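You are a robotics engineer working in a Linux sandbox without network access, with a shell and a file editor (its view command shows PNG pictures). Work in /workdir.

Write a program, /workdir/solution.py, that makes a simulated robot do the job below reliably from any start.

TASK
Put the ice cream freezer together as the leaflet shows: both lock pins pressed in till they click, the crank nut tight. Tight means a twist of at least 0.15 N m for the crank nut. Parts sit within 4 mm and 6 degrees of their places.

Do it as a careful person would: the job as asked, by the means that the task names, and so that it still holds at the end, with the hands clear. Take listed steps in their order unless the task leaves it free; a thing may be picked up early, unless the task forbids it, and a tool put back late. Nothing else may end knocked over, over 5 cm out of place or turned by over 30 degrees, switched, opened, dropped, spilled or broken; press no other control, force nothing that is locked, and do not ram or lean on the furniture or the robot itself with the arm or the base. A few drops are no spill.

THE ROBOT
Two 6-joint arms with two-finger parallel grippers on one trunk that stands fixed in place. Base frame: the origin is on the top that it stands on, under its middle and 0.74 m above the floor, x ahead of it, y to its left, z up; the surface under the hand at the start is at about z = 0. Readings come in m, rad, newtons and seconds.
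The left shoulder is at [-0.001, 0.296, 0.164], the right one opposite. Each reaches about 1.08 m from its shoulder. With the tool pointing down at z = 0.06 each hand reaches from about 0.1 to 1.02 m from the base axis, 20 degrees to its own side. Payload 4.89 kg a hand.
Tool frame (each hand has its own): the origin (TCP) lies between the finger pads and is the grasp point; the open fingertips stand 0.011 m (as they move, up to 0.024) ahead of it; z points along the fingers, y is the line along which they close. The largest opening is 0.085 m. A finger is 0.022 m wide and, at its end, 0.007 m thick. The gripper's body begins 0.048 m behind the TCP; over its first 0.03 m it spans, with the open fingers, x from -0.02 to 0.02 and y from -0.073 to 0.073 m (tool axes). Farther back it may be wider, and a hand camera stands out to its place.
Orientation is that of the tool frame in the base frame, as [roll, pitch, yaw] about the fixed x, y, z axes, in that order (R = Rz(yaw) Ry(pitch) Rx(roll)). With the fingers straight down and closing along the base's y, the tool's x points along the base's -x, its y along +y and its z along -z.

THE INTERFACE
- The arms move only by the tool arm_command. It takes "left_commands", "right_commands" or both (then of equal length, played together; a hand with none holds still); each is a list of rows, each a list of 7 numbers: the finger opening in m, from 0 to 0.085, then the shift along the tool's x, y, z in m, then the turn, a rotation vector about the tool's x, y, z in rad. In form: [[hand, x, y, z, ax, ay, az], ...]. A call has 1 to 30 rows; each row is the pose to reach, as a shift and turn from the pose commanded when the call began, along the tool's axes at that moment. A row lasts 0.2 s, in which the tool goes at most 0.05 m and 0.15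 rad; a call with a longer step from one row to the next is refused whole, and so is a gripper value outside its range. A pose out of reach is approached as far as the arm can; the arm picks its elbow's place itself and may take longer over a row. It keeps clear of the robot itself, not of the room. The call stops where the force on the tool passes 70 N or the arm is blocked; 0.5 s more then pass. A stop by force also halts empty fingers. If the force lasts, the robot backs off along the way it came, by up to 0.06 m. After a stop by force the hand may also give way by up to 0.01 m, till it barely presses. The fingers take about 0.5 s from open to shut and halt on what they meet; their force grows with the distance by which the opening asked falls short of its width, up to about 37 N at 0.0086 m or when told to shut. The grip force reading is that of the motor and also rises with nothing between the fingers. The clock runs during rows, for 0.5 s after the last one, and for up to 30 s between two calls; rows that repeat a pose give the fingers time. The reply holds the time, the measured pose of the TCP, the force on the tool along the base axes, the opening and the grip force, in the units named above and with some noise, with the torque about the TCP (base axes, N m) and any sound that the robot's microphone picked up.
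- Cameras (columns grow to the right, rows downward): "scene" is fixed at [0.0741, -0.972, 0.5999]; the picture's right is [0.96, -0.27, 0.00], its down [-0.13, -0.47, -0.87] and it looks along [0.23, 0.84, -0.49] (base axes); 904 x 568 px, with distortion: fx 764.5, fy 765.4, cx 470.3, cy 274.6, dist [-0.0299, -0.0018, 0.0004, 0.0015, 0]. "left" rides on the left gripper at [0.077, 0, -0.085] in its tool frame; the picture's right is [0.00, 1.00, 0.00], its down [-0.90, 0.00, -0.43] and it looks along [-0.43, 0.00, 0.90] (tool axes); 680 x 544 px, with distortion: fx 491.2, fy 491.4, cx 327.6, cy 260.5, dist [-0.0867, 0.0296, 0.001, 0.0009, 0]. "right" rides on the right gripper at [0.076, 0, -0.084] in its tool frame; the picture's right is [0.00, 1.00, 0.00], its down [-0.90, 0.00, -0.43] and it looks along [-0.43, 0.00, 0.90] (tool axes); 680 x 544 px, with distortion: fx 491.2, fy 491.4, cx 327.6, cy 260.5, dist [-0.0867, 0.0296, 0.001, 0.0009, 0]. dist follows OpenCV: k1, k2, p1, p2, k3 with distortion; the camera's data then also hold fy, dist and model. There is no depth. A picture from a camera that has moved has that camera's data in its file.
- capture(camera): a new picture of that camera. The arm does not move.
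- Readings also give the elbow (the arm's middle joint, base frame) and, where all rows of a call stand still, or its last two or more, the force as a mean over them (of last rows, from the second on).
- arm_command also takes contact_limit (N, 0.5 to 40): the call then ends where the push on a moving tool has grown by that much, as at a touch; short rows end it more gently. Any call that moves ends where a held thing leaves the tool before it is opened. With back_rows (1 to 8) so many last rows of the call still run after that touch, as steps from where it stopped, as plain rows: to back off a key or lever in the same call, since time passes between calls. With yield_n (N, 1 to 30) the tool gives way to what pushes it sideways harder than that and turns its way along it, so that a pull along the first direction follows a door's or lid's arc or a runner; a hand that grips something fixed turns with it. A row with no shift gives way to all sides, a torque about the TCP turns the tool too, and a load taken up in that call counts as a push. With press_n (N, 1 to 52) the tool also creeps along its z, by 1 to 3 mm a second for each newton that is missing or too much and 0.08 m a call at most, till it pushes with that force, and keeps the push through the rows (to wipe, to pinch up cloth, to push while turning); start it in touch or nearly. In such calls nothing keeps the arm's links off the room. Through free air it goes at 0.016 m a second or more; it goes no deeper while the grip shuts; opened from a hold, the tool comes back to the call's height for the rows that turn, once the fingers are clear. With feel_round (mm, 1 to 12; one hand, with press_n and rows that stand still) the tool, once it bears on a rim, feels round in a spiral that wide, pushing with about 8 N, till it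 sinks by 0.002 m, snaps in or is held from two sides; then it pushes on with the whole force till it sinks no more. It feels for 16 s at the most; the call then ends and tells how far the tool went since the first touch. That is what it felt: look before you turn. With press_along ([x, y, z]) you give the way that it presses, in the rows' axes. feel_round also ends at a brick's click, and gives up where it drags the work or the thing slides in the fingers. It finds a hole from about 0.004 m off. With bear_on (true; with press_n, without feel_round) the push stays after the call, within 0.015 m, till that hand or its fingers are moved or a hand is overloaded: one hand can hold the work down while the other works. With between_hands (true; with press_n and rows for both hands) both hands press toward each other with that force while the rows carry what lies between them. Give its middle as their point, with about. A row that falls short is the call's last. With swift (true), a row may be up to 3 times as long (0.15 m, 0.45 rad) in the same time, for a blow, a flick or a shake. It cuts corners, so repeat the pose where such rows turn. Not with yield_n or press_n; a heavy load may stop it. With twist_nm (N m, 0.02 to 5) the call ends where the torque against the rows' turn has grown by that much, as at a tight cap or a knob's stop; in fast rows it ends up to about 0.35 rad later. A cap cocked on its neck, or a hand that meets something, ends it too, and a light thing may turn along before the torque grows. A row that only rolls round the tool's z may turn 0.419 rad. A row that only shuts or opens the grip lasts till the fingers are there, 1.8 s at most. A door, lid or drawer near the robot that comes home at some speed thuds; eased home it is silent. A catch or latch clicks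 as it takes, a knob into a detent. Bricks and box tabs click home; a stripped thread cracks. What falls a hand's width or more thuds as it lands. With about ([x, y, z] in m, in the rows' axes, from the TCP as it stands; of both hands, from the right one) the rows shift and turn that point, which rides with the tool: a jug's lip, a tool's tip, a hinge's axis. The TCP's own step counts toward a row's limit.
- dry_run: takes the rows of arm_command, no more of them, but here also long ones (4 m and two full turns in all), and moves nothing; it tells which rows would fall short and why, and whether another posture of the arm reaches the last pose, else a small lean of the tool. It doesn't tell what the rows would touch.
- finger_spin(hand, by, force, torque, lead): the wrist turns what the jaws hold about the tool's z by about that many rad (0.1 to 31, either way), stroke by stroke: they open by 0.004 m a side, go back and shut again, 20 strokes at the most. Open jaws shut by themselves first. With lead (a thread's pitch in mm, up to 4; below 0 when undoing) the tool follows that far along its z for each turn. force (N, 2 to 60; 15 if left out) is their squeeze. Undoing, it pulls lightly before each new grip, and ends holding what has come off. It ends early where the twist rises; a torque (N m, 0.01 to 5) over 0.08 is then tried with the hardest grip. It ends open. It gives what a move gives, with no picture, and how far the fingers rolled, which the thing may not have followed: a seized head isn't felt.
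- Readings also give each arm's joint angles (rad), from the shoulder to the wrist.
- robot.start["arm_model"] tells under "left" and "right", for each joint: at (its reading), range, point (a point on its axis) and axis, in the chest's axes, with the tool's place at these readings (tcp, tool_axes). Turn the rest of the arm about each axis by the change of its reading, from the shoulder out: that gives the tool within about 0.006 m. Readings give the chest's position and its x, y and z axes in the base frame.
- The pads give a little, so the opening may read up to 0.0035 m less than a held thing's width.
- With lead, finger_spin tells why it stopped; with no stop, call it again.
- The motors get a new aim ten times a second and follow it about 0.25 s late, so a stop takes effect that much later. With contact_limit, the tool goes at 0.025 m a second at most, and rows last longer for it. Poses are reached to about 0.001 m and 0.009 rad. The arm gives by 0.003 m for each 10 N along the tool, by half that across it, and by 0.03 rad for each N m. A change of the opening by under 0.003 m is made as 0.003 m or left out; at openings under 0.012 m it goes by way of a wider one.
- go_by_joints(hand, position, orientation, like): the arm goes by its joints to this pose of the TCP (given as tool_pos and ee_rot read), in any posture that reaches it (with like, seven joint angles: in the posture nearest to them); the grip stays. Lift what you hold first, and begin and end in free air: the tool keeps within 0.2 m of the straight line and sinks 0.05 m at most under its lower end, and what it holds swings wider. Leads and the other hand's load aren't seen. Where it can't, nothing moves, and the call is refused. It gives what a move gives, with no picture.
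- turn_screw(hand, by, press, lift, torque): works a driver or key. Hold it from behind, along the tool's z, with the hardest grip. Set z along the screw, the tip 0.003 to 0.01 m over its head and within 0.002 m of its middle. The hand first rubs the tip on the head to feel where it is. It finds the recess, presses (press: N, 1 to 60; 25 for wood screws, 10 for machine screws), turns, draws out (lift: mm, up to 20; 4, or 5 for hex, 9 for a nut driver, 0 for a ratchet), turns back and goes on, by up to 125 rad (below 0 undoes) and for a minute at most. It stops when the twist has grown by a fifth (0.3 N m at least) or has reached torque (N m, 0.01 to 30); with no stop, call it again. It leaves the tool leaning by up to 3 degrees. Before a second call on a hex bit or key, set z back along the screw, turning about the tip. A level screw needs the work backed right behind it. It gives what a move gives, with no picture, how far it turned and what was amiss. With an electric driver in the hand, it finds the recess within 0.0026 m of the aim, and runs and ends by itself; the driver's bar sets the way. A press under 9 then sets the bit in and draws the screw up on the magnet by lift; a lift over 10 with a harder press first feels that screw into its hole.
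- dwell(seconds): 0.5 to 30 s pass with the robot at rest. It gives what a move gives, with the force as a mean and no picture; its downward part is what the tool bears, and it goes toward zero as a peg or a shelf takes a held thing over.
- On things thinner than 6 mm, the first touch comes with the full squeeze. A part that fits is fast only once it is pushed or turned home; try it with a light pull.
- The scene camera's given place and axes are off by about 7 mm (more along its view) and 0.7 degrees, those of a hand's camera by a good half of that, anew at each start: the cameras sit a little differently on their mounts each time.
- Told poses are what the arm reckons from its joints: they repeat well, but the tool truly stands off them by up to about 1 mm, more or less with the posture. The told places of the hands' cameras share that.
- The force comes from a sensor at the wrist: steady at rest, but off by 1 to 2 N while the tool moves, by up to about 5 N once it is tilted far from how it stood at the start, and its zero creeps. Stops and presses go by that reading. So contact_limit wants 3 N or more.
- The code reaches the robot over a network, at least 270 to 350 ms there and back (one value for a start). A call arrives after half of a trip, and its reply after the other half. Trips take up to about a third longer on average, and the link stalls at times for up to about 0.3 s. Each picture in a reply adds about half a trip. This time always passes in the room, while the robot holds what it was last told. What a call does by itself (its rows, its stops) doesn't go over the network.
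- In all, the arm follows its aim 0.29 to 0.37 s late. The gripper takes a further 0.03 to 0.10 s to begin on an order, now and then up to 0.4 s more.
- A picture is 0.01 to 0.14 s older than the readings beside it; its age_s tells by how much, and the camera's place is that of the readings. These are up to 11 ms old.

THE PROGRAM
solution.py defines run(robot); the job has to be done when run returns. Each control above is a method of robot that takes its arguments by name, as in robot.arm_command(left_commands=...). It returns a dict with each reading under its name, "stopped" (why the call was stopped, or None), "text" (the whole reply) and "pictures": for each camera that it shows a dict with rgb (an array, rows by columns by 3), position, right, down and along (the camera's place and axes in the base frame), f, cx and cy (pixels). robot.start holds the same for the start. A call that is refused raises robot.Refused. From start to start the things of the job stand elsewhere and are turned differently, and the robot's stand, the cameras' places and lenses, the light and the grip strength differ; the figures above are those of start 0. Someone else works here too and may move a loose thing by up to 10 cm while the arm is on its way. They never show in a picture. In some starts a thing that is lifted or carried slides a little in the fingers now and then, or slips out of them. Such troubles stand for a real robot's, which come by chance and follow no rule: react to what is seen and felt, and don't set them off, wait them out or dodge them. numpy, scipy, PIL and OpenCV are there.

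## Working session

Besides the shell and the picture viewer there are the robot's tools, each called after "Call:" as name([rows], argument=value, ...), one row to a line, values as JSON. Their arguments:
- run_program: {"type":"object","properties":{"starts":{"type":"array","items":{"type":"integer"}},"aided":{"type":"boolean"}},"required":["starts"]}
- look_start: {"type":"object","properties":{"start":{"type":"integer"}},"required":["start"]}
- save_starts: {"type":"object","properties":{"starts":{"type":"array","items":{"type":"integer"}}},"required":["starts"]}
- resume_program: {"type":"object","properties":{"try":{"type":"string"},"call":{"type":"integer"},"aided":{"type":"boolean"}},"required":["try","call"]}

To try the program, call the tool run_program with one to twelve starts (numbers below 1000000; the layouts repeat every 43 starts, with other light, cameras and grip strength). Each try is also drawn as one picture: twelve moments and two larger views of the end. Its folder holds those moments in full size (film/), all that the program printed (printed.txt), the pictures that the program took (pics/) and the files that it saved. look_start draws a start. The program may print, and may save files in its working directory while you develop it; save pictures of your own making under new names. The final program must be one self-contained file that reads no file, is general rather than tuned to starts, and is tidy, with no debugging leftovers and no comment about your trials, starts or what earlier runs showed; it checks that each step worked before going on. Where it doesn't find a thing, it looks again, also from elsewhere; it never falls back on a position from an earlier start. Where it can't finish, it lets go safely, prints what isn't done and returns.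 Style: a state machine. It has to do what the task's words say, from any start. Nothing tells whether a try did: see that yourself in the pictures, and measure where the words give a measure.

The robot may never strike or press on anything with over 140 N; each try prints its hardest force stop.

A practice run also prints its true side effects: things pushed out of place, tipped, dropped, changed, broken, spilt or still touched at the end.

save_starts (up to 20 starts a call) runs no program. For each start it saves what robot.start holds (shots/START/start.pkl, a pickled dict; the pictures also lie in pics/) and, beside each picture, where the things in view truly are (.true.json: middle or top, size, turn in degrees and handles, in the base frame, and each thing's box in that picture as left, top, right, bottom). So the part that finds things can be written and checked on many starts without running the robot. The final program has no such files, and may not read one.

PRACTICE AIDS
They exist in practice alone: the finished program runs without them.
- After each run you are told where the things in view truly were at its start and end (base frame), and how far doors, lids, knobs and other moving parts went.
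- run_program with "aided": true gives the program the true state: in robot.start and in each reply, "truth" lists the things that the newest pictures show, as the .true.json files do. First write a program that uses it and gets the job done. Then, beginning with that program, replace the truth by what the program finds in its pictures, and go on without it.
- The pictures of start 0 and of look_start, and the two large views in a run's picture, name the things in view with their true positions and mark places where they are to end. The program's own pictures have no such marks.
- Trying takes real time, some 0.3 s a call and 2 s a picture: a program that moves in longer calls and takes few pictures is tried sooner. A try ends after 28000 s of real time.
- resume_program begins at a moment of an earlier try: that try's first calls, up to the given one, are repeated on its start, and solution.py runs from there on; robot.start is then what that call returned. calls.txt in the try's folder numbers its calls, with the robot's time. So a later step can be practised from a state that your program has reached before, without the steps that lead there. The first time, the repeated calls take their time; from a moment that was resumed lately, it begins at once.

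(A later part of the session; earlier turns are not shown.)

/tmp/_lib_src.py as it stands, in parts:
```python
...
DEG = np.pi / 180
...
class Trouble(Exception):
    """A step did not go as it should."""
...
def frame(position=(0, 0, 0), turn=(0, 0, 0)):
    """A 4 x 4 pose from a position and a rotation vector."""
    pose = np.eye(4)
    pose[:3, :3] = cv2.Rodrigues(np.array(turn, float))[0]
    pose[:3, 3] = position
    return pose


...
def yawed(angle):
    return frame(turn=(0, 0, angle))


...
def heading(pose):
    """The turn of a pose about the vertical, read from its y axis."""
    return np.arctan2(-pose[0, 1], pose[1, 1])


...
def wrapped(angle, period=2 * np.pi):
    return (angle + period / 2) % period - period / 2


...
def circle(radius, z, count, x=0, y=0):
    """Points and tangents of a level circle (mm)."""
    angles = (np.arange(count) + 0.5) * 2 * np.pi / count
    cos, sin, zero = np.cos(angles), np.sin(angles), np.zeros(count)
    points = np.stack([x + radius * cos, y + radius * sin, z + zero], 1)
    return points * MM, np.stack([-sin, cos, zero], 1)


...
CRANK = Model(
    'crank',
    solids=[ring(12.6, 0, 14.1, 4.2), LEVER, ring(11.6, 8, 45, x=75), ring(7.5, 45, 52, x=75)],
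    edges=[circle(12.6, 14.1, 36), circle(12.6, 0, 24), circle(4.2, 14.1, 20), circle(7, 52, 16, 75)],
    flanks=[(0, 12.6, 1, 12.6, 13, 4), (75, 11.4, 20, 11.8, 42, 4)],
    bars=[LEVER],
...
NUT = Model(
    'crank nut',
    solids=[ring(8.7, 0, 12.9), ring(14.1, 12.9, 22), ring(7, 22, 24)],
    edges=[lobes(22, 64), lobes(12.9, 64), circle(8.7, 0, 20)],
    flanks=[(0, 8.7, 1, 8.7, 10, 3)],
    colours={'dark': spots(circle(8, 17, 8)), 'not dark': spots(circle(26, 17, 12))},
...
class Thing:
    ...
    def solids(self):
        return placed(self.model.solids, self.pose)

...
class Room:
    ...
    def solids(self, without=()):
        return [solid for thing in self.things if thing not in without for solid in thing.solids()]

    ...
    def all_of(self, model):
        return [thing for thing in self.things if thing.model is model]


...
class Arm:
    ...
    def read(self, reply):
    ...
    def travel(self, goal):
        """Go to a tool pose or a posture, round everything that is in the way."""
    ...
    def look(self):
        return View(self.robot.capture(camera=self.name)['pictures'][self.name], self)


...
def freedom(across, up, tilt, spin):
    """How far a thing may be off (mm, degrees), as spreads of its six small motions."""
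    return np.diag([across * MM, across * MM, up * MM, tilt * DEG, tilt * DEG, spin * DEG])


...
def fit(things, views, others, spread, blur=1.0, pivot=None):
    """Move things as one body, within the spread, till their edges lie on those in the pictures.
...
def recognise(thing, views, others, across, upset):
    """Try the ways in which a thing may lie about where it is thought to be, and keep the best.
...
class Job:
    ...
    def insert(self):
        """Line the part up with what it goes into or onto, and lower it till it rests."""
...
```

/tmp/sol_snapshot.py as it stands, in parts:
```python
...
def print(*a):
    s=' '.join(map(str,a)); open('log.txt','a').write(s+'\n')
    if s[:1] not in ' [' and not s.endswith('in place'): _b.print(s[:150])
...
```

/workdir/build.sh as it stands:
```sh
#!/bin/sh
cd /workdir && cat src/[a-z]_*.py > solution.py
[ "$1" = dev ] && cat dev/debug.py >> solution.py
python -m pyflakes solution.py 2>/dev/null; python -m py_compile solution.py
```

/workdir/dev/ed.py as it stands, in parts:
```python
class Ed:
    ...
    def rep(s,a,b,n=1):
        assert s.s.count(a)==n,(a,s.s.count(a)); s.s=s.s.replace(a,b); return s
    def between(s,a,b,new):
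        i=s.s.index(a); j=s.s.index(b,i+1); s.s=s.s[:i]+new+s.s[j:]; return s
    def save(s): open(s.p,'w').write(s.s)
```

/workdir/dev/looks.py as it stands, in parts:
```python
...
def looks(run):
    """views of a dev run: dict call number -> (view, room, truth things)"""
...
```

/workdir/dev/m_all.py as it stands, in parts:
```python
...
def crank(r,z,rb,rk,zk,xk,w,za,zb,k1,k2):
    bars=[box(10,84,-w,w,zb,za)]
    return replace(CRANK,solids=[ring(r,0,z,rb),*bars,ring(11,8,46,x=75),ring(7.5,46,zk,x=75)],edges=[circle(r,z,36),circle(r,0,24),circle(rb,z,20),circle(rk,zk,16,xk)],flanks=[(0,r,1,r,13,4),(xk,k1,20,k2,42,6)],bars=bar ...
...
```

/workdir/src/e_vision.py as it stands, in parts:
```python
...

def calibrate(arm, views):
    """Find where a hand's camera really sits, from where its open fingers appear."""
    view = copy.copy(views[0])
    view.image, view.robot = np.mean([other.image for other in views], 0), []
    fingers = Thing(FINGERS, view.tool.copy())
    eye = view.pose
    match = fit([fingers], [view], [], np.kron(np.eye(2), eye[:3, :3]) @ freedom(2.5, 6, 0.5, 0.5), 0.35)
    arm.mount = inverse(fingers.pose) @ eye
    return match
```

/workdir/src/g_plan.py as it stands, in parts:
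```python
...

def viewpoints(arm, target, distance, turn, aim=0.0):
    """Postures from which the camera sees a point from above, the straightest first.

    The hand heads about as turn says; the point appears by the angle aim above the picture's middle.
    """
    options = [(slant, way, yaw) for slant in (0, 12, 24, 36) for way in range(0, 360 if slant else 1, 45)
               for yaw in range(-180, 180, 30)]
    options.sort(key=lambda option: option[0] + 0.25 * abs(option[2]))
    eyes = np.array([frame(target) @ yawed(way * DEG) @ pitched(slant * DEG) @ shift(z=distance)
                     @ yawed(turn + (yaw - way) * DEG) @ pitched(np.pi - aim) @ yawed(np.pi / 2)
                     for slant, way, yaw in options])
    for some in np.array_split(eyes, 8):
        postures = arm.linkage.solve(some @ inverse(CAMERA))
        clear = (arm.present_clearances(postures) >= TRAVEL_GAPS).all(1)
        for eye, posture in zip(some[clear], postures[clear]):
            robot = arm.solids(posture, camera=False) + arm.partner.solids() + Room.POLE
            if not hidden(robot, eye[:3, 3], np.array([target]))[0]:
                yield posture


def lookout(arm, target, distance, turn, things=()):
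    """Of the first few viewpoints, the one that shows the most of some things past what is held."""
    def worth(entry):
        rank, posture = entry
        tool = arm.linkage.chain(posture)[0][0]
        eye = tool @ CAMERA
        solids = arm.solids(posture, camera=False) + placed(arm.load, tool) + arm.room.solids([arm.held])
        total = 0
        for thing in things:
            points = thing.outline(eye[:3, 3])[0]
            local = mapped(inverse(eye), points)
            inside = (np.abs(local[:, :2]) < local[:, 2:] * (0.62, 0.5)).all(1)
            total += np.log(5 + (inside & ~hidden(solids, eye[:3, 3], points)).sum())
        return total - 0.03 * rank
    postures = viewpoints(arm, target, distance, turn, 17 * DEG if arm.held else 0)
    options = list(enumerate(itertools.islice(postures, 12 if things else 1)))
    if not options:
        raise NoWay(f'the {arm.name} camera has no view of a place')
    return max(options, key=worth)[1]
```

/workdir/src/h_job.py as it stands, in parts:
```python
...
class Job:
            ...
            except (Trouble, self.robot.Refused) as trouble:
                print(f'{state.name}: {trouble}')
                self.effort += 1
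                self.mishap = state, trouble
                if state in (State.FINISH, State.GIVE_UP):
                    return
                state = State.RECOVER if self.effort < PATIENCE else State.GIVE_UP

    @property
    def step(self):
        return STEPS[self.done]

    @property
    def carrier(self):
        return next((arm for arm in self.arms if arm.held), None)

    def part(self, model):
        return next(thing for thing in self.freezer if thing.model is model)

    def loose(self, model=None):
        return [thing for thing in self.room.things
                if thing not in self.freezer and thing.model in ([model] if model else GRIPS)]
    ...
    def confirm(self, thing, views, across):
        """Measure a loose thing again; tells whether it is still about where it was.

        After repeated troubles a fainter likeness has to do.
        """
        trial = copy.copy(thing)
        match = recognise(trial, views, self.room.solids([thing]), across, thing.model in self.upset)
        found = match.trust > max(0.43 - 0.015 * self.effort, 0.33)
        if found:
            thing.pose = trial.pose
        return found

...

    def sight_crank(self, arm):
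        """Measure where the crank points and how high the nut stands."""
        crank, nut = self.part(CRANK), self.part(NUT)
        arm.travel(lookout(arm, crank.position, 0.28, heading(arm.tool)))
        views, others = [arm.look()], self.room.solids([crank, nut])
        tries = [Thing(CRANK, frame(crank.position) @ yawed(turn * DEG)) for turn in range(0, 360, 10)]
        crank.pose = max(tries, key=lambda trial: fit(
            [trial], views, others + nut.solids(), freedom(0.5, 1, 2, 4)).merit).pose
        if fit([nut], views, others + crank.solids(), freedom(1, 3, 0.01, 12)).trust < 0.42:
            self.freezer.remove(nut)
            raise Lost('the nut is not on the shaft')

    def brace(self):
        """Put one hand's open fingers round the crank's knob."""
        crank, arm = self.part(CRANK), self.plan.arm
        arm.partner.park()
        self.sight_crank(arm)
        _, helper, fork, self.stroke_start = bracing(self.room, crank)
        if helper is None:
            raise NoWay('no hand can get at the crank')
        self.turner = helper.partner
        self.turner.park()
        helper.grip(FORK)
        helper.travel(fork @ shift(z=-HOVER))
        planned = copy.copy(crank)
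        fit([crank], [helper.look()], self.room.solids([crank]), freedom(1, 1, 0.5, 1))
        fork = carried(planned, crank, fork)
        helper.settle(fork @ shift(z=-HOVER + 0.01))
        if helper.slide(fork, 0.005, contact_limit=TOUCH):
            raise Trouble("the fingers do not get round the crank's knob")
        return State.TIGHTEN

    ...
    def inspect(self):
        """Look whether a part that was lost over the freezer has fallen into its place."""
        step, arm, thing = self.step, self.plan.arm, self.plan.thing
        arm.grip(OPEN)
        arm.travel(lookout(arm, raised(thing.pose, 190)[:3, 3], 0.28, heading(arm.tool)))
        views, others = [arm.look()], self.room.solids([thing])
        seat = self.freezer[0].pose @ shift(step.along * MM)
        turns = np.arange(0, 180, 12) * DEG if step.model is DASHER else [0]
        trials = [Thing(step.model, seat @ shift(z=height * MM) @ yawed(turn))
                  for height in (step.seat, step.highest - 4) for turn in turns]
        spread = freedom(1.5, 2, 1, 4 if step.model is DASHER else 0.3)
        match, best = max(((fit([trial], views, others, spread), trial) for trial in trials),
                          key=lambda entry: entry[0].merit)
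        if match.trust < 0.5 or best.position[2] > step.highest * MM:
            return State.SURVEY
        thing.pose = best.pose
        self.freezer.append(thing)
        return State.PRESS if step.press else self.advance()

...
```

View /workdir/dev/v.png

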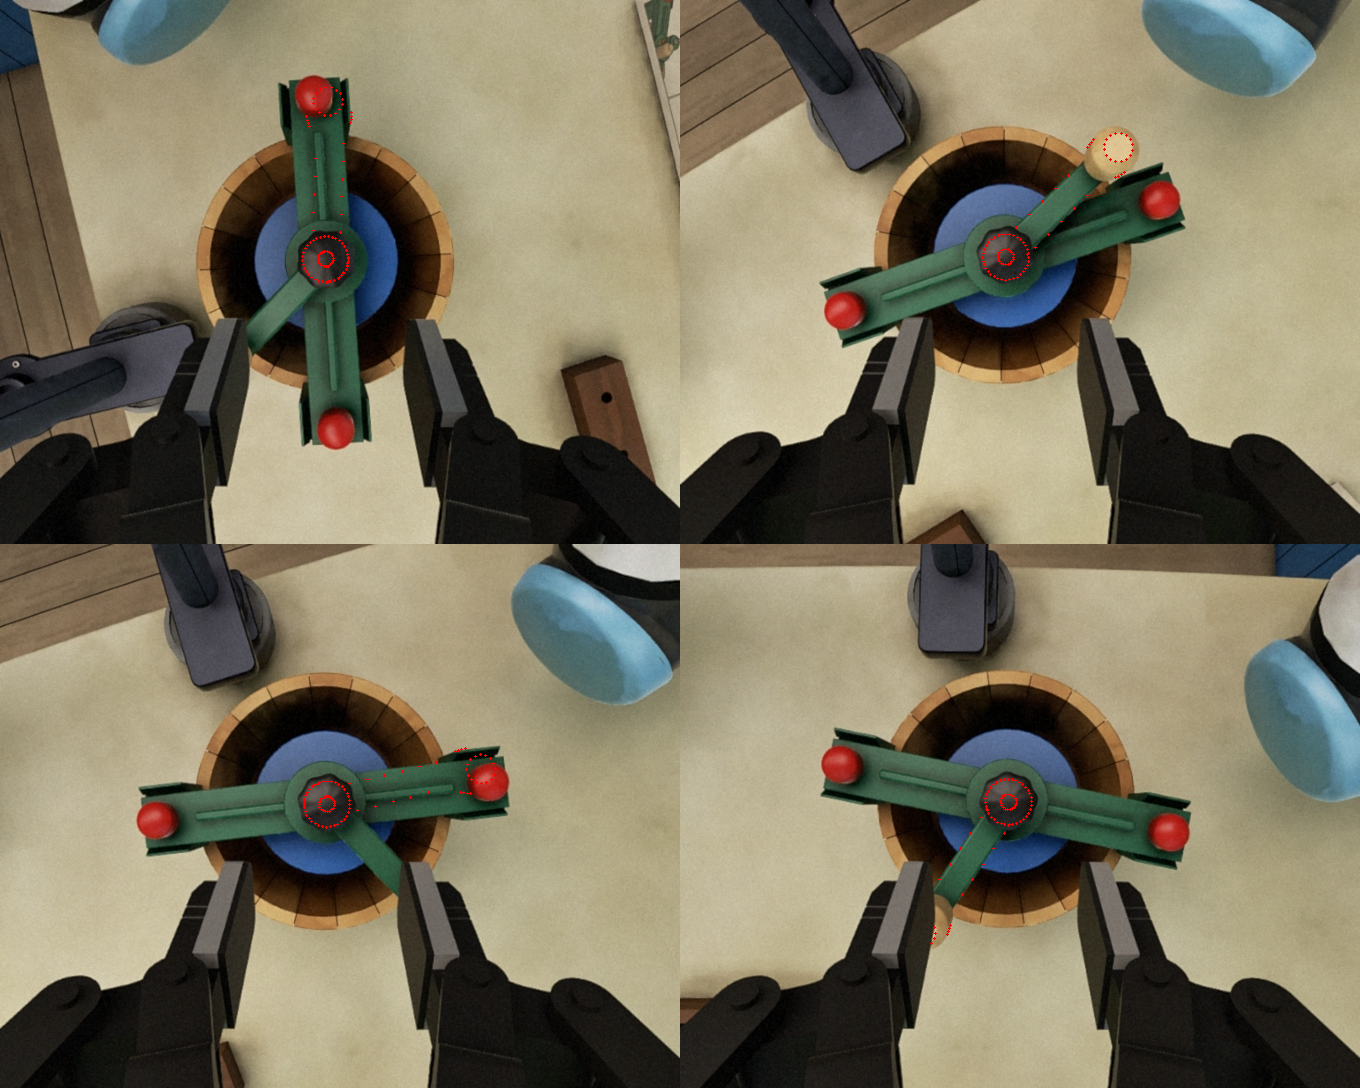

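```bash
cd /workdir && export OMP_NUM_THREADS=1 && cat > dev/x44.py <<'E'
import sys; sys.path.insert(0,'/workdir/dev')
from looks import *
import re
base=list(CRANK.edges)
for d in sorted(glob.glob('/workdir/runs/04[23]*')):
    r=os.path.basename(d); txt=open(d+'/log.txt').read(); ns=[int(n) for n in re.findall(r'#(\d+) sight_crank',txt)]
    if not ns: continue
    V=looks(r); out=[]
    for edges in (base,base+[circle(11.7,41,16,75)]):
        CRANK.edges=edges; o=[]
        v=V[min(n for n in V if n>ns[0])]; c=copy.copy(v.room.all_of(CRANK)[0]); m=fit([c],[v],v.room.solids(v.room.all_of(CRANK)),freedom(1,1,.5,1)); o.append(f'fork {m.trust:.2f}/{m.count}')
        for n in ns:
            v=V[n]; R=v.room; crank=R.all_of(CRANK)[0]; others=R.solids([crank]); tr=[t for t in v.truth if t.model is CRANK][0]
            tries=[Thing(CRANK,frame(crank.position)@yawed(t*DEG)) for t in range(0,360,10)]
            ms=[fit([t],[v],others,freedom(.5,1,2,4)).merit for t in tries]; ok=np.array([abs(wrapped(heading(t.pose)-heading(tr.pose)))<.1 for t in tries]); ms=np.array(ms)
            o.append(f'{ms[ok].max(initial=0):.0f}:{ms[~ok].max():.0f}')
        for n in [int(n) for n in re.findall(r'#(\d+) confirm rank',txt)][:2]:
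            v=V[n]; c=v.room.all_of(CRANK)[0]; o.append(f'{recognise(copy.copy(c),[v],v.room.solids([c]),4,False).trust:.2f}')
        out.append(' '.join(o))
    print(r,' || '.join(out),flush=True)
E
python3 dev/x44.py
```

```text
042_start1 fork 0.62/31 13:2 4:3 0.67 0.69 || fork 0.55/40 13:3 4:3 0.65 0.67
042_start10 fork 0.69/98 8:1 8:2 0.70 0.71 || fork 0.66/108 7:3 9:4 0.68 0.68
042_start5 fork 0.56/101 10:4 8:6 0.66 0.71 || fork 0.53/110 10:5 7:7 0.65 0.69
042_start7 fork 0.68/100 15:3 11:4 0.67 0.70 || fork 0.64/109 14:3 10:5 0.64 0.68
042_start8 fork 0.58/31 14:4 7:4 0.71 0.73 || fork 0.51/41 13:6 5:4 0.68 0.69
043_start11 fork 0.56/31 14:3 4:4 0.68 0.70 || fork 0.51/40 14:3 4:3 0.65 0.67
043_start12 fork 0.39/31 3:6 13:5 3:4 9:5 0.69 0.65 || fork 0.36/40 4:5 12:4 3:2 11:5 0.66 0.63
043_start13 fork 0.59/31 14:3 6:2 4:3 0.70 0.73 || fork 0.52/40 13:3 7:2 4:3 0.67 0.71
043_start14 fork 0.47/31 5:3 5:5 9:8 9:5 0.64 0.65 || fork 0.46/40 4:3 5:5 11:9 8:6 0.62 0.62
043_start15 fork 0.56/31 10:2 3:3 9:3 0.67 0.75 || fork 0.49/40 10:2 2:4 7:3 0.65 0.75
043_start16 fork 0.54/31 13:2 7:3 0.66 0.70 || fork 0.48/40 13:2 7:3 0.63 0.69
043_start18 fork 0.62/100 16:6 16:4 0.73 0.73 || fork 0.59/109 16:6 15:5 0.70 0.71
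043_start22 fork 0.62/31 17:5 8:5 0.70 0.72 || fork 0.56/40 17:4 8:6 0.66 0.71
```

```bash
cd /workdir && export OMP_NUM_THREADS=1 && cat > /tmp/e.py <<'E'
import sys; sys.path.insert(0,'/workdir/dev')
from ed import Ed
Ed('src/g_plan.py').rep("def lookout(arm, target, distance, turn, things=()):","def lookout(arm, target, distance, turn, things=(), aim=0.0):").rep("17 * DEG if arm.held else 0)","17 * DEG if arm.held else aim)").rep("def viewpoints(arm, target, distance, turn, aim=0.0):","def viewpoints(arm, target, distance, turn, aim):").save()
e=Ed('src/h_job.py')
e.between("    def sight_crank(self, arm):","        if fit([nut], views, others + crank.solids()",'''    def sight_crank(self, arm):
        """Measure where the crank points, from a second side if that is not clear, and how high the nut stands."""
        crank, nut = self.part(CRANK), self.part(NUT)
        views, others = [], self.room.solids([crank, nut])
        for side in (0, 90 * DEG):
            arm.travel(lookout(arm, crank.position, 0.31, heading(arm.tool) + side, aim=10 * DEG))
            views.append(arm.look())
            trials = [Thing(CRANK, frame(crank.position) @ yawed(turn * DEG)) for turn in range(0, 360, 10)]
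            match, best = best_fit(trials, views, others + nut.solids(), freedom(0.5, 1, 2, 4))
            if match.trust > 0.49:
                break
        crank.pose = best.pose
''')
e.rep('''        fit([crank], [helper.look()], self.room.solids([crank]), freedom(1, 1, 0.5, 1))
''','''        if fit([crank], [helper.look()], self.room.solids([crank]), freedom(1, 1, 0.5, 1)).trust < self.least_trust:
            raise Trouble("the crank's knob is not where it was")
''')
e.rep('''        match, best = max(((fit([trial], views, others, spread), trial) for trial in trials),
                          key=lambda entry: entry[0].merit)
''','''        match, best = best_fit(trials, views, others, spread)
''')
e.rep('''        """Measure a loose thing again; tells whether it is still about where it was.

        After repeated troubles a fainter likeness has to do.
        """
        trial = copy.copy(thing)
        match = recognise(trial, views, self.room.solids([thing]), across, thing.model in self.upset)
        found = match.trust > max(0.43 - 0.015 * self.effort, 0.33)
''','''        """Measure a loose thing again; tells whether it is still about where it was."""
        trial = copy.copy(thing)
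        match = recognise(trial, views, self.room.solids([thing]), across, thing.model in self.upset)
        found = match.trust > self.least_trust
''')
e.rep('''    def part(self, model):''','''    @property
    def least_trust(self):
        """How well a thing must match a picture. After repeated troubles a fainter likeness has to do."""
        return max(0.43 - 0.015 * self.effort, 0.33)

    def part(self, model):''')
e.save()
Ed('src/e_vision.py').rep('''def calibrate(arm, views):''','''def best_fit(trials, views, others, spread):
    """Fit each of some guesses at a thing; gives the best match and its guess."""
    return max(((fit([trial], views, others, spread), trial) for trial in trials), key=lambda entry: entry[0].merit)


def calibrate(arm, views):''').save()
E
python3 /tmp/e.py; ./build.sh dev; grep -n "viewpoints(" src/*.py dev/*.py | head; grep -n -A18 "def sight_crank" src/h_job.py; python3 dev/sim.py 12 14
```

```text
src/g_plan.py:348:def viewpoints(arm, target, distance, turn, aim):
src/g_plan.py:382:    postures = viewpoints(arm, target, distance, turn, 17 * DEG if arm.held else aim)
453:    def sight_crank(self, arm):
454-        """Measure where the crank points, from a second side if that is not clear, and how high the nut stands."""
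455-        crank, nut = self.part(CRANK), self.part(NUT)
456-        views, others = [], self.room.solids([crank, nut])
457-        for side in (0, 90 * DEG):
458-            arm.travel(lookout(arm, crank.position, 0.31, heading(arm.tool) + side, aim=10 * DEG))
459-            views.append(arm.look())
460-            trials = [Thing(CRANK, frame(crank.position) @ yawed(turn * DEG)) for turn in range(0, 360, 10)]
461-            match, best = best_fit(trials, views, others + nut.solids(), freedom(0.5, 1, 2, 4))
462-            if match.trust > 0.49:
463-                break
464-        crank.pose = best.pose
465-        if fit([nut], views, others + crank.solids(), freedom(1, 3, 0.01, 12)).trust < 0.42:
466-            self.freezer.remove(nut)
467-            raise Lost('the nut is not on the shaft')
468-
469-    def brace(self):
470-        """Put one hand's open fingers round the crank's knob."""
471-        crank, arm = self.part(CRANK), self.plan.arm
12 ok 17s 3
14 ok 17s 3
```

```bash
cd /workdir && ls && ./build.sh dev && wc -l src/*.py solution.py && ls runs | tail -20
```

```text
__pycache__
build.sh
dev
pics
runs
shots
solution.py
src
start0
   210 src/a_geometry.py
   233 src/b_parts.py
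   190 src/c_arm.py
   241 src/d_motion.py
   166 src/e_vision.py
   173 src/f_search.py
   386 src/g_plan.py
   618 src/h_job.py
  2330 solution.py
  4547 total
041_start2
041_start22
041_start24
041_start25
041_start4
041_start43
042_start1
042_start10
042_start22
042_start5
042_start7
042_start8
043_start11
043_start12
043_start13
043_start14
043_start15
043_start16
043_start18
043_start22
```

```bash
cd /workdir && cat src/h_job.py
```

```text
# -------------------------------------------------------------------- the job

State = Enum('State', 'SURVEY CHOOSE PICK ROLL CARRY SET_DOWN INSERT PRESS START_NUT BRACE TIGHTEN '
                      'ALIGN RECOVER INSPECT FINISH GIVE_UP END')

SEARCH_ORDER = [[LEAFLET], [TUB], [CAN], [LID], [DASHER], [HOLDER, BRIDGE, BUSH], [CRANK], [PIN], [PIN], [NUT]]
SURVEYS = [[(0.54, 0.22, 0), (0.36, 0.38, -90), (0.33, 0.10, -90)],
           [(0.16, 0.10, -90), (0.24, 0.52, -90), (0.62, 0.46, 0), (0.56, 0.0, 0)]]
PATIENCE = 16        # plans and troubles in one step before the job is given up
TOUCH = 5            # N
SNUG = 0.16          # N m that tell that the nut has come down on the crank
TWIST = 0.28         # N m to which it is tightened
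CRANK_ANGLE = -52 * DEG


def raised(pose, height):
    """The same pose at another height (mm)."""
    return shift(z=height * MM - pose[2, 3]) @ pose


class Job:
    """The state machine. Each state is a method that returns the next state."""

    def __init__(self, robot):
        self.robot = robot
        self.room = Room()
        self.arms = [Arm(robot, name, self.room) for name in ('left', 'right')]
        self.uncalibrated = {arm: [View(robot.start['pictures'][arm.name], arm)] for arm in self.arms}
        self.freezer = []       # the tub and what is in or on it
        self.done = 0           # steps of the leaflet
        self.plan = None
        self.banned = []
        self.upset = set()      # kinds of things that may have fallen
        self.effort = 0         # plans and troubles in the present step
        self.turner = None      # the arm that turns the nut
        self.stroke_start = None
        self.mishap = None      # the state in which the last trouble came, and that trouble

    def run(self):
        state = State.SURVEY
        while state is not State.END:
            try:
                state = getattr(self, state.name.lower())()
            except (Trouble, self.robot.Refused) as trouble:
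                print(f'{state.name}: {trouble}')
                self.effort += 1
                self.mishap = state, trouble
                if state in (State.FINISH, State.GIVE_UP):
                    return
                state = State.RECOVER if self.effort < PATIENCE else State.GIVE_UP

    @property
    def step(self):
        return STEPS[self.done]

    @property
    def carrier(self):
        return next((arm for arm in self.arms if arm.held), None)

    @property
    def least_trust(self):
        """How well a thing must match a picture. After repeated troubles a fainter likeness has to do."""
        return max(0.43 - 0.015 * self.effort, 0.33)

    def part(self, model):
        return next(thing for thing in self.freezer if thing.model is model)

    def loose(self, model=None):
        return [thing for thing in self.room.things
                if thing not in self.freezer and thing.model in ([model] if model else GRIPS)]

    def on_axis(self, part, height):
        """The point at a height (mm) on the line along which the present step's part meets another."""
        side = np.sign(part.pose[:3, 0] @ self.freezer[0].pose[:3, 0])
        foot = mapped(part.pose, (side * self.step.along * MM, 0, 0))
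        return foot + part.pose[:3, 2] * (height * MM - foot[2]) / part.pose[2, 2]

    def advance(self):
        print(f'{self.step.model.name}: in place')
        self.done, self.effort, self.banned = self.done + 1, 0, []
        return State.CHOOSE if self.done < len(STEPS) else State.FINISH

    # ------------------------------------------------------------------ looking

    def survey(self):
        """Look over the table with both hands, and from more places if something is not found."""
        views = []
        for arm in self.arms:
            arm.park()
            if not arm.held and arm.opening < OPEN:
                arm.grip(OPEN)
        for places in SURVEYS:
            for arm in self.arms:
                for x, y, turn in places:
                    side = arm.linkage.side
                    x, y = arm.chance.normal((x, y), min(0.008 * self.effort, 0.05))
                    try:
                        arm.travel(lookout(arm, (x, y * side, 0), 0.56, turn * side * DEG))
                    except NoWay:
                        continue
                    views.append(arm.look())
                arm.park()
                if arm in self.uncalibrated:
                    calibrate(arm, [view for view in views if view.arm is arm] + self.uncalibrated.pop(arm))
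            missing = self.take_stock(views)
            if missing:
                print('not found:', ', '.join(model.name for model in missing))
                self.upset.update(missing)
            elif self.effort < PATIENCE / 2:
                break
        if TUB in missing:
            raise Trouble('the tub is not found')
        return State.CARRY if self.carrier else State.CHOOSE

    def take_stock(self, views):
        """Find everything anew in some views; tells which of the needed things are missing."""
        room, mosaic = self.room, Mosaic(views)
        if self.freezer and fit(self.freezer, views, [], freedom(4, 0.5, 0.01, 2)).trust < 0.45:
            moved = search(mosaic, TUB, [])
            if moved is None:
                return [TUB]
            tub = self.freezer[0].pose
            turn = wrapped(heading(moved.pose) - heading(tub), np.pi)
            for thing in self.freezer:
                thing.pose = frame(moved.position, UP * turn) @ frame(-tub[:3, 3]) @ thing.pose
        known = self.freezer + [arm.held for arm in self.arms if arm.held]
        things, spare, missing = list(known), [thing.model for thing in known], []
        others = [solid for thing in self.freezer for solid in thing.solids()]
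        mosaic.cover(others)
        for group in SEARCH_ORDER:
            covered = len(others)
            for model in group:
                if model in spare:
                    spare.remove(model)
                elif thing := search(mosaic, model, others, model in self.upset):
                    things.append(thing)
                    others += thing.solids()
                elif model is not HOLDER:
                    missing.append(model)
            mosaic.cover(others[covered:])
        room.things = things
        room.left_wall, room.front_wall = mosaic.left_end / MM - 20, mosaic.front_end / MM - 20
        room.unseen = [box(570, 790, -400, 400, 0, 275)] if LEAFLET in missing else []
        self.freezer = self.freezer or room.all_of(TUB)
        return missing

    def confirm(self, thing, views, across):
        """Measure a loose thing again; tells whether it is still about where it was."""
        trial = copy.copy(thing)
        match = recognise(trial, views, self.room.solids([thing]), across, thing.model in self.upset)
        found = match.trust > self.least_trust
        if found:
            thing.pose = trial.pose
        return found

    def sight_freezer(self, views, parts=()):
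        """Measure the freezer as a whole, and then some of its parts on their own."""
        room, held = self.room, [arm.held for arm in self.arms]
        trials = [copy.copy(thing) for thing in self.freezer]
        if fit(trials, views, room.solids(self.freezer + held), freedom(2, 0.7, 0.01, 0.7)).trust < 0.4:
            raise Lost('the freezer is not where it was')
        for thing, trial in zip(self.freezer, trials):
            thing.pose = trial.pose
        for thing in parts:
            fit([thing], views, room.solids([thing] + held), freedom(0.8, 0.2, 0.3 * (thing.model is DASHER), 0.2))

    def sight_held(self, view):
        """Measure how the part sits in the fingers, allowing that it may have slid."""
        arm, view = view.arm, copy.copy(view)
        view.load = []
        pivot = mapped(arm.tool, (0, 0, fingertip(arm.width) - 0.008))
        axes = np.kron(np.eye(2), arm.tool[:3, :3])
        guesses = [(0, 0, 0.6, 1, 0.07), (0, 0, 2, 4, 0.035), (0, 0, 6, 12, 0)]
        guesses += [(sunk, 0, 3, 4, -0.03) for sunk in range(12, 70, 7)]
        guesses += [(3, swung * way, 4, 5, -0.03) for swung in (10, 20, 32) for way in (1, -1)]
        tries = []
        for sunk, swung, slide, turn, bonus in guesses:
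            slip = frame(pivot - UP * sunk * MM, arm.tool[:3, 1] * swung * DEG) @ frame(-pivot)
            trial = Thing(arm.held.model, slip @ arm.held.pose)
            if sunk < 5 or gaps(trial.solids(), pivot[None])[0] < 0.01:
                axis = trial.pose[:3, 2] * turn * DEG * bool(trial.model.period)
                spread = axes @ np.diag([slide * MM, 0.25 * MM, slide * MM, 0.5 * DEG, turn * DEG, 0.3 * DEG])
                spread = np.c_[spread, np.r_[np.cross(trial.position - pivot, axis), axis]]
                match = fit([trial], [view], self.room.solids([arm.held]), spread, 1.3, pivot)
                tries.append((match.trust + bonus, trial.pose))
        trust, pose = max(tries, key=lambda entry: entry[0])
        if trust > 0.42:
            arm.held.pose = pose
            arm.take(arm.held)

    # ----------------------------------------------------------------- choosing

    def targets(self):
        """The poses, with costs, in which the present step's part may be put into the freezer."""
        step, tub = self.step, self.freezer[0]
        turns = np.arange(0, 360, {BRIDGE: 180, CRANK: 30}.get(step.model, 20)) * DEG
        turns += (CRANK_ANGLE + 3 * DEG) * (step.model is CRANK)
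        poses = np.array([tub.pose @ shift(step.along * MM, 0, max(step.seat, step.lowest) * MM) @ yawed(turn)
                          for turn in turns])
        costs = np.zeros(len(poses))
        if step.model is CRANK:
            costs = np.array([min(bracing(self.room, Thing(CRANK, pose))[0], 8) for pose in poses])
            costs += 0.8 * (np.abs(wrapped(turns - CRANK_ANGLE, np.pi)) > 0.1)
        return poses, costs

    def choose(self):
        """Plan the next move: fit the part if that can be done in one go, else rearrange."""
        self.effort += 1
        if self.effort > PATIENCE:
            return State.GIVE_UP
        room, step, things = self.room, self.step, self.loose(self.step.model)
        if not things:
            raise Lost(f'the {step.model.name} is not found')
        neighbours = sorted(((min(gaps(thing.solids(), spots(other.outline(UP))).min() for thing in things), other)
                             for other in self.loose() if other not in things), key=lambda entry: entry[0])
        riders = [other for gap, other in neighbours
                  if gap < 3 * MM and spots(other.outline(UP))[:, 2].min() > 5 * MM]
        targets = self.targets()
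        for rank in range(6):
            plans = []
            for planner in () if riders else (plan_onward, plan_regrasp):
                if not any(plan and plan.cost < 4 for plan in plans):
                    plans += [planner(room, thing, targets, step, rank, self.banned) for thing in things]
            for other in riders or [other for gap, other in neighbours if gap < 0.07]:
                if not any(plans):
                    plans.append(plan_move(room, other, free_places(room, other), None, rank, self.banned))
            if any(plans):
                self.plan = min(filter(None, plans), key=lambda plan: plan.cost + (plan.step is None))
                return State.PICK
        self.banned = []
        raise Lost(f'no way is found to take the {step.model.name}')

    # ------------------------------------------------------------ moving a part

    def pick(self):
        plan = self.plan
        arm, thing, grip = plan.arm, plan.thing, plan.grip
        planned = copy.copy(thing)
        arm.partner.travel(plan.park)
        arm.travel(lookout(arm, grip.ends(thing)[1], 0.3, heading(plan.tool)))
        if not self.confirm(thing, [arm.look()], 4):
            raise Lost(f'the {thing.model.name} is not where it was')
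        if displacement(planned, thing) > 5 * MM:
            return State.CHOOSE
        arm.grip(plan.opening)
        arm.travel(carried(planned, thing, plan.tool) @ shift(z=-HOVER))
        if not self.confirm(thing, [arm.look()], 2):
            raise Lost(f'the {thing.model.name} has moved')
        if displacement(planned, thing) > 7 * MM:
            return State.CHOOSE
        tool = carried(planned, thing, plan.tool)
        arm.settle(tool @ shift(z=-HOVER + 0.01))
        if not arm.slide(tool, 0.005, contact_limit=TOUCH):
            arm.settle(tool)
        elif np.linalg.norm((tool - arm.tool)[:3, 3]) > 4 * MM:
            self.banned.append((arm, arm.linkage.solve(tool)[0]))
            raise Lost(f'the fingers met something on their way to the {thing.model.name}')
        if plan.track:
            plan.track = [carried(planned, thing, motion @ plan.tool) for motion in plan.track]
            return State.ROLL
        arm.grip(0)
        if abs(arm.width / MM - grip.width) > grip.play:
            arm.grip(plan.opening)
            raise Lost(f'the fingers do not hold the {thing.model.name}')
        thing.pose = frame(arm.tool[:3, 1] * (inverse(tool) @ arm.tool)[1, 3]) @ thing.pose
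        arm.take(thing)
        arm.slide(shift(z=HOVER) @ arm.tool, 0.012)
        return State.CARRY

    def roll(self):
        """Roll the lying can along between the open fingers."""
        arm, can, poses = self.plan.arm, self.plan.thing, np.array(self.plan.track)
        hold = inverse(arm.tool) @ can.pose
        for some in np.array_split(poses, len(poses) // 30 + 1):
            if arm.follow(some, contact_limit=2 * TOUCH)['stopped']:
                raise Lost('the cream can has rolled against something')
        can.pose = arm.tool @ hold
        if not self.confirm(can, [self.let_go(arm)], 6):
            raise Lost('the cream can has rolled away')
        return State.CHOOSE

    def carry(self):
        """See how the part sits in the fingers, and decide where it can go from there."""
        arm, plan = self.carrier, self.plan
        thing = arm.held
        self.sight_held(arm.look())
        for step in dict.fromkeys([plan.step, None]):
            targets = self.targets() if step else spun(free_places(self.room, thing), thing, arm.tool)
            if plan.step is None and plan.target is not None:
                targets = np.r_[[plan.target], targets[0]], np.r_[-6, targets[1]]
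            target, cost = delivery(arm, arm.partner.joints, thing, arm.tool, plan.opening, targets, step, -MM)
            if np.isfinite(cost):
                plan.target, plan.step = target, step
                return State.INSERT if step else State.SET_DOWN
        raise NoWay(f'there is no place for the {thing.model.name}')

    def let_go(self, arm):
        """Open the fingers, draw them back and look at what was held."""
        arm.held = None
        arm.grip(self.plan.opening)
        arm.back_off(0.05)
        return arm.look()

    def set_down(self):
        """Put the part on the table. If it touches too early a second time, it hangs lower than it seemed to."""
< truncated lines 308-313 >
...slide(shift(z=0.012) @ tool, 0.005, contact_limit=TOUCH):
            arm.slide(shift(z=-0.004) @ tool, 0.002, contact_limit=TOUCH)
        elif not plan.balked:
            plan.target, plan.balked = None, True
            raise Lost(f'something lies where the {thing.model.name} was to be put')
        if not self.confirm(thing, [self.let_go(arm)], 5):
            raise Lost(f'the {thing.model.name} did not stay where it was put')
        return State.CHOOSE

    def insert(self):
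        """Line the part up with what it goes into or onto, and lower it till it rests."""
        arm, step = self.carrier, self.step
        thing, guide, base = arm.held, self.part(step.guide), self.part(step.base)
        parts = [part for part in dict.fromkeys([guide, base]) if part.model is not TUB]
        level = inverse(self.freezer[0].pose) @ self.plan.target

        def tool_at(part, height):
            turned = self.freezer[0].pose @ level
            turned[:3, 3] = self.on_axis(part, height)
            return turned @ inverse(arm.hold)

        arm.travel(lookout(arm, self.on_axis(guide, step.clear - 30), self.sighting_distance(arm),
                           heading(tool_at(guide, step.clear)), [guide, base]))
        views = [arm.look()]
        self.sight_freezer(views, parts)
        arm.travel(tool_at(guide, step.clear + 10))
        for attempt in range(3):
            views[1:] = [arm.look()]
            self.sight_held(views[1])
            views[1].load = placed(arm.load, arm.tool)
            self.sight_freezer(views, parts)
            if np.linalg.norm(self.on_axis(guide, step.led) - self.on_axis(base, step.led)) > 5 * MM:
                raise Lost(f'the {guide.model.name} is not in line with the {base.model.name}')
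            arm.settle(tool_at(guide, step.clear))
            for part, height in ((guide, step.led), (base, step.highest + 3), (base, step.lowest)):
                if thing.position[2] > height * MM and not self.lower(arm, tool_at(part, height), step.highest):
                    break
            if thing.position[2] < step.highest * MM:
                break
            print(f'the {thing.model.name} sticks {thing.position[2] / MM - step.seat:.0f} mm above its place')
            arm.slide(shift(z=(step.clear + 10) * MM - thing.position[2]) @ arm.tool, 0.01)
        else:
            self.plan.step = self.plan.target = None
            raise Trouble(f'the {thing.model.name} does not go in')
        self.freezer.append(thing)
        if thing.model is NUT:
            return State.START_NUT
        view = self.let_go(arm)
        self.check_seat(thing, view)
        return State.PRESS if step.press and thing.position[2] > (step.seat + 1) * MM else self.advance()

    def sighting_distance(self, arm):
        """How far the camera must be from the freezer's top for the load to stay clear of it."""
        return 0.16 + max((solid.skin(0.02)[:, 2].max() for solid in arm.load), default=0.03)

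    def lower(self, arm, tool, highest):
        """Lower what is held to a tool pose, feeling round where it catches; tells whether it got there."""
        for _ in range(2):
            far = np.linalg.norm((tool - arm.tool)[:3, 3]) > 0.05
            if not arm.slide(tool, 0.005 if far else 0.0025, contact_limit=TOUCH + 1):
                return True
            before = arm.held.position[2]
            if before < highest * MM:
                break
            down = (-arm.tool[2, :3]).tolist()
            arm.command(arm.rows([arm.tool] * 2), press_n=9, feel_round=4, press_along=down)
            arm.relax()
            if not highest * MM < arm.held.position[2] < before - 1.5 * MM:
                break
            tool = frame((arm.tool - tool)[:3, 3] * (1, 1, 0)) @ tool
        return False

    def check_seat(self, thing, view):
        """Make sure from a picture that a part has stayed where it was let go."""
        trial = copy.copy(thing)
        spin = 2 if thing.model.period else 0.01
        match = fit([trial], [view], self.room.solids([thing]), freedom(1.5, 1, 1, spin))
        if match.count > 20 and (match.trust < 0.36 or displacement(thing, trial) > 6 * MM):
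            self.freezer.remove(thing)
            raise Lost(f'the {thing.model.name} is not in its place')

    # ---------------------------------------------------------- pressing home

    def over(self, place, opening, without):
        """The handiest arm and upright tool pose that put the fingertips on a place."""
        tools = [hand_at(place + UP * fingertip(opening), turn * DEG) for turn in range(0, 360, 15)]
        options = []
        for arm in self.arms:
            costs = risks(arm, [approach(tool) for tool in tools], opening, arm.partner.parks()[0], without)
            costs += 0.1 * np.abs([turn_of(inverse(arm.tool) @ tool)[2] for tool in tools])
            costs += arm is not self.plan.arm
            options.append((costs.min(), arm, tools[costs.argmin()]))
        cost, arm, tool = min(options, key=lambda option: option[0])
        if not np.isfinite(cost):
            raise NoWay('no hand can get over the freezer')
        arm.partner.park()
        arm.grip(opening)
        arm.travel(tool @ shift(z=-0.04))
        return arm, tool

    def press(self):
        """Press the part home with the fingertips, harder each time, till it is down at its seat."""
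        step, thing = self.step, self.freezer[-1]
        opening, face = step.press[0] * MM, step.press[1] * MM
        arm, tool = self.over(thing.position + UP * face, opening, [thing, self.part(DASHER)])
        seat = (step.seat * MM + face) + fingertip(opening)
        goal = shift(z=seat - 0.005 - tool[2, 3]) @ tool
        arm.settle(tool @ shift(z=-0.008))
        if not arm.slide(goal, 0.002, contact_limit=TOUCH):
            raise Trouble(f'the fingers do not find the {thing.model.name}')
        clicked = False
        for force in (28, 28, 38, 50):
            reply = arm.command(arm.rows([arm.tool] * 10), press_n=force)
            clicked |= bool(reply.get('heard'))
            proud = arm.tool[2, 3] - seat
            if proud < (2 if clicked else 0.8) * MM:
                break
        arm.relax()
        thing.pose = raised(thing.pose, step.seat + max(proud / MM, 0))
        arm.back_off(0.05)
        if proud > 2 * MM:
            raise Trouble(f'the {thing.model.name} stays {proud / MM:.0f} mm proud')
        return self.advance()

    # ------------------------------------------------------------------ the nut

    def stroke(self, arm, angle, **options):
        """Turn the nut in the fingers while pressing on it, which keeps the dasher from turning along."""
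        shares = np.r_[0, 0, np.linspace(0, 1, int(np.ceil(angle / 0.35)) + 1), 1, 1]
        return arm.command([[0.0, 0, 0, 0, 0, 0, angle * share] for share in shares], press_n=11, **options)

    def start_nut(self):
        """Give the nut its first turn, so that it is safe to let go."""
        arm = self.carrier
        arm.held = None
        self.stroke(arm, 225 * DEG, twist_nm=SNUG)
        arm.relax()
        self.let_go(arm)
        return State.BRACE

    def sight_crank(self, arm):
        """Measure where the crank points, from a second side if that is not clear, and how high the nut stands."""
        crank, nut = self.part(CRANK), self.part(NUT)
        views, others = [], self.room.solids([crank, nut])
        for side in (0, 90 * DEG):
            arm.travel(lookout(arm, crank.position, 0.31, heading(arm.tool) + side, aim=10 * DEG))
            views.append(arm.look())
            trials = [Thing(CRANK, frame(crank.position) @ yawed(turn * DEG)) for turn in range(0, 360, 10)]
            match, best = best_fit(trials, views, others + nut.solids(), freedom(0.5, 1, 2, 4))
            if match.trust > 0.49:
                break
        crank.pose = best.pose
        if fit([nut], views, others + crank.solids(), freedom(1, 3, 0.01, 12)).trust < 0.42:
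            self.freezer.remove(nut)
            raise Lost('the nut is not on the shaft')

    def brace(self):
        """Put one hand's open fingers round the crank's knob."""
        crank, arm = self.part(CRANK), self.plan.arm
        arm.partner.park()
        self.sight_crank(arm)
        _, helper, fork, self.stroke_start = bracing(self.room, crank)
        if helper is None:
            raise NoWay('no hand can get at the crank')
        self.turner = helper.partner
        self.turner.park()
        helper.grip(FORK)
        helper.travel(fork @ shift(z=-HOVER))
        planned = copy.copy(crank)
        if fit([crank], [helper.look()], self.room.solids([crank]), freedom(1, 1, 0.5, 1)).trust < self.least_trust:
            raise Trouble("the crank's knob is not where it was")
        fork = carried(planned, crank, fork)
        helper.settle(fork @ shift(z=-HOVER + 0.01))
        if helper.slide(fork, 0.005, contact_limit=TOUCH):
            raise Trouble("the fingers do not get round the crank's knob")
        return State.TIGHTEN

    def reach_nut(self, turn=0.0):
        """Put the turning hand's open fingers round the nut, this far into a stroke; gives that pose."""
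        arm, nut, tool = self.turner, self.part(NUT), self.stroke_start @ yawed(turn)
        arm.grip(LOOSE)
        arm.travel(tool @ shift(z=-0.06))
        fit([nut], [arm.look()], self.room.solids([nut]), freedom(1, 0.5, 0.01, 12))
        tool[:2, 3] = nut.position[:2]
        arm.settle(tool @ shift(z=-0.05))
        if arm.slide(tool, 0.005, contact_limit=TOUCH):
            raise Trouble('the fingers do not get round the nut')
        arm.settle(tool)
        return tool

    def tighten(self):
        """Run the nut down in quick strokes; once it is snug, go on in small steps till it bears the twist."""
        arm, nut, start = self.turner, self.part(NUT), self.reach_nut()
        snug = False
        for _ in range(24):
            zero = arm.torque[2]
            arm.grip(0)
            if abs(arm.width / MM - GRIPS[NUT].width) > GRIPS[NUT].play:
                raise Lost('the fingers do not hold the nut')
            for _ in range(15 if snug else 1):
                reply = self.stroke(arm, STROKE / 15) if snug else self.stroke(arm, STROKE, twist_nm=SNUG)
                twist = arm.torque[2] - zero
                if twist > TWIST:
                    break
            give = arm.force[2] / STIFFNESS
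            arm.grip(LOOSE)
            if snug and twist > TWIST:
                print(f'crank nut: tightened with {twist:.2f} N m')
                nut.pose = raised(nut.pose, self.step.seat)
                arm.roll(0, give)
                return State.ALIGN
            snug = bool(reply['stopped']) or twist > SNUG / 2
            arm.roll(turn_of(inverse(arm.tool) @ start)[2], give)
            arm.settle(start, 0.8 * MM)
        raise Trouble('the nut does not get tight')

    def align(self):
        """Check that the nut is right down, and turn the crank by it to where the leaflet shows it."""
        arm, crank, nut = self.turner, self.part(CRANK), self.part(NUT)
        arm.back_off(0.05)
        fit([nut], [arm.look()], self.room.solids([nut]), freedom(0.4, 3, 0.01, 12))
        if nut.position[2] / MM > self.step.seat + 3.5:
            raise Trouble('the nut is tight before it is down')
        arm.partner.back_off(HOVER)
        arm.partner.park()
        for _ in range(3):
            self.sight_crank(arm)
            miss = wrapped(heading(crank.pose) - heading(self.freezer[0].pose) - CRANK_ANGLE, np.pi)
            if abs(miss) < 3 * DEG:
                break
            self.reach_nut(max(-miss, 0))
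            arm.grip(0)
            arm.roll(miss, twist_nm=SNUG / 2)
            arm.grip(LOOSE)
            arm.back_off(0.05)
        return self.advance()

    # ------------------------------------------------- troubles, and the end

    def withdraw(self):
        """Take the hands out of wherever they are, lifting what they hold."""
        for arm in sorted(self.arms, key=lambda arm: arm.tool[2, 2]):
            arm.relax()
            if arm.width < 1.5 * MM:
                arm.held = None
            elif not arm.held and arm.opening == 0:
                arm.grip(min(arm.width + 0.012, OPEN))
            for _ in range(5):
                if arm.present_clearances(arm.joints[None])[0, 0] > 0.012:
                    break
                arm.slide(shift(z=0.04) @ arm.tool if arm.held else arm.tool @ shift(z=-0.04), 0.01)

    def inspect(self):
        """Look whether a part that was lost over the freezer has fallen into its place."""
        step, arm, thing = self.step, self.plan.arm, self.plan.thing
        arm.grip(OPEN)
        arm.travel(lookout(arm, raised(thing.pose, 190)[:3, 3], 0.28, heading(arm.tool)))
        views, others = [arm.look()], self.room.solids([thing])
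        seat = self.freezer[0].pose @ shift(step.along * MM)
        turns = np.arange(0, 180, 12) * DEG if step.model is DASHER else [0]
        trials = [Thing(step.model, seat @ shift(z=height * MM) @ yawed(turn))
                  for height in (step.seat, step.highest - 4) for turn in turns]
        spread = freedom(1.5, 2, 1, 4 if step.model is DASHER else 0.3)
        match, best = best_fit(trials, views, others, spread)
        if match.trust < 0.5 or best.position[2] > step.highest * MM:
            return State.SURVEY
        thing.pose = best.pose
        self.freezer.append(thing)
        return State.PRESS if step.press else self.advance()

    def recover(self):
        state, trouble = self.mishap
        self.withdraw()
        if isinstance(trouble, Lost) and self.plan:
            self.upset.add(self.plan.thing.model)
        if len(self.freezer) > self.done + 1:
            return State.BRACE if self.step.model is NUT else State.PRESS
        if isinstance(trouble, NoWay) and state is State.PICK and not self.carrier:
            self.banned.append((self.plan.arm, np.r_[self.plan.arm.linkage.solve(self.plan.tool)[0, :5], np.nan]))
            return State.CHOOSE
        if state is State.INSERT and self.plan.step and not self.carrier and self.step.model not in (CRANK, NUT) \
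                and np.linalg.norm((self.plan.thing.pose - self.plan.target)[:2, 3]) < 0.04:
            return State.INSPECT
        return State.SURVEY

    def finish(self):
        self.withdraw()
        for arm in self.arms:
            arm.park()
        if self.done == len(STEPS):
            print('The freezer is put together.')
        return State.END

    def give_up(self):
        """Put down what is held, clear the hands and say what is left."""
        print('Not done:', ', '.join(step.model.name for step in STEPS[self.done:]))
        self.withdraw()
        if self.carrier:
            self.plan.step = self.plan.target = None
            self.carry()
            self.set_down()
        return State.FINISH


def run(robot):
    Job(robot).run()
```

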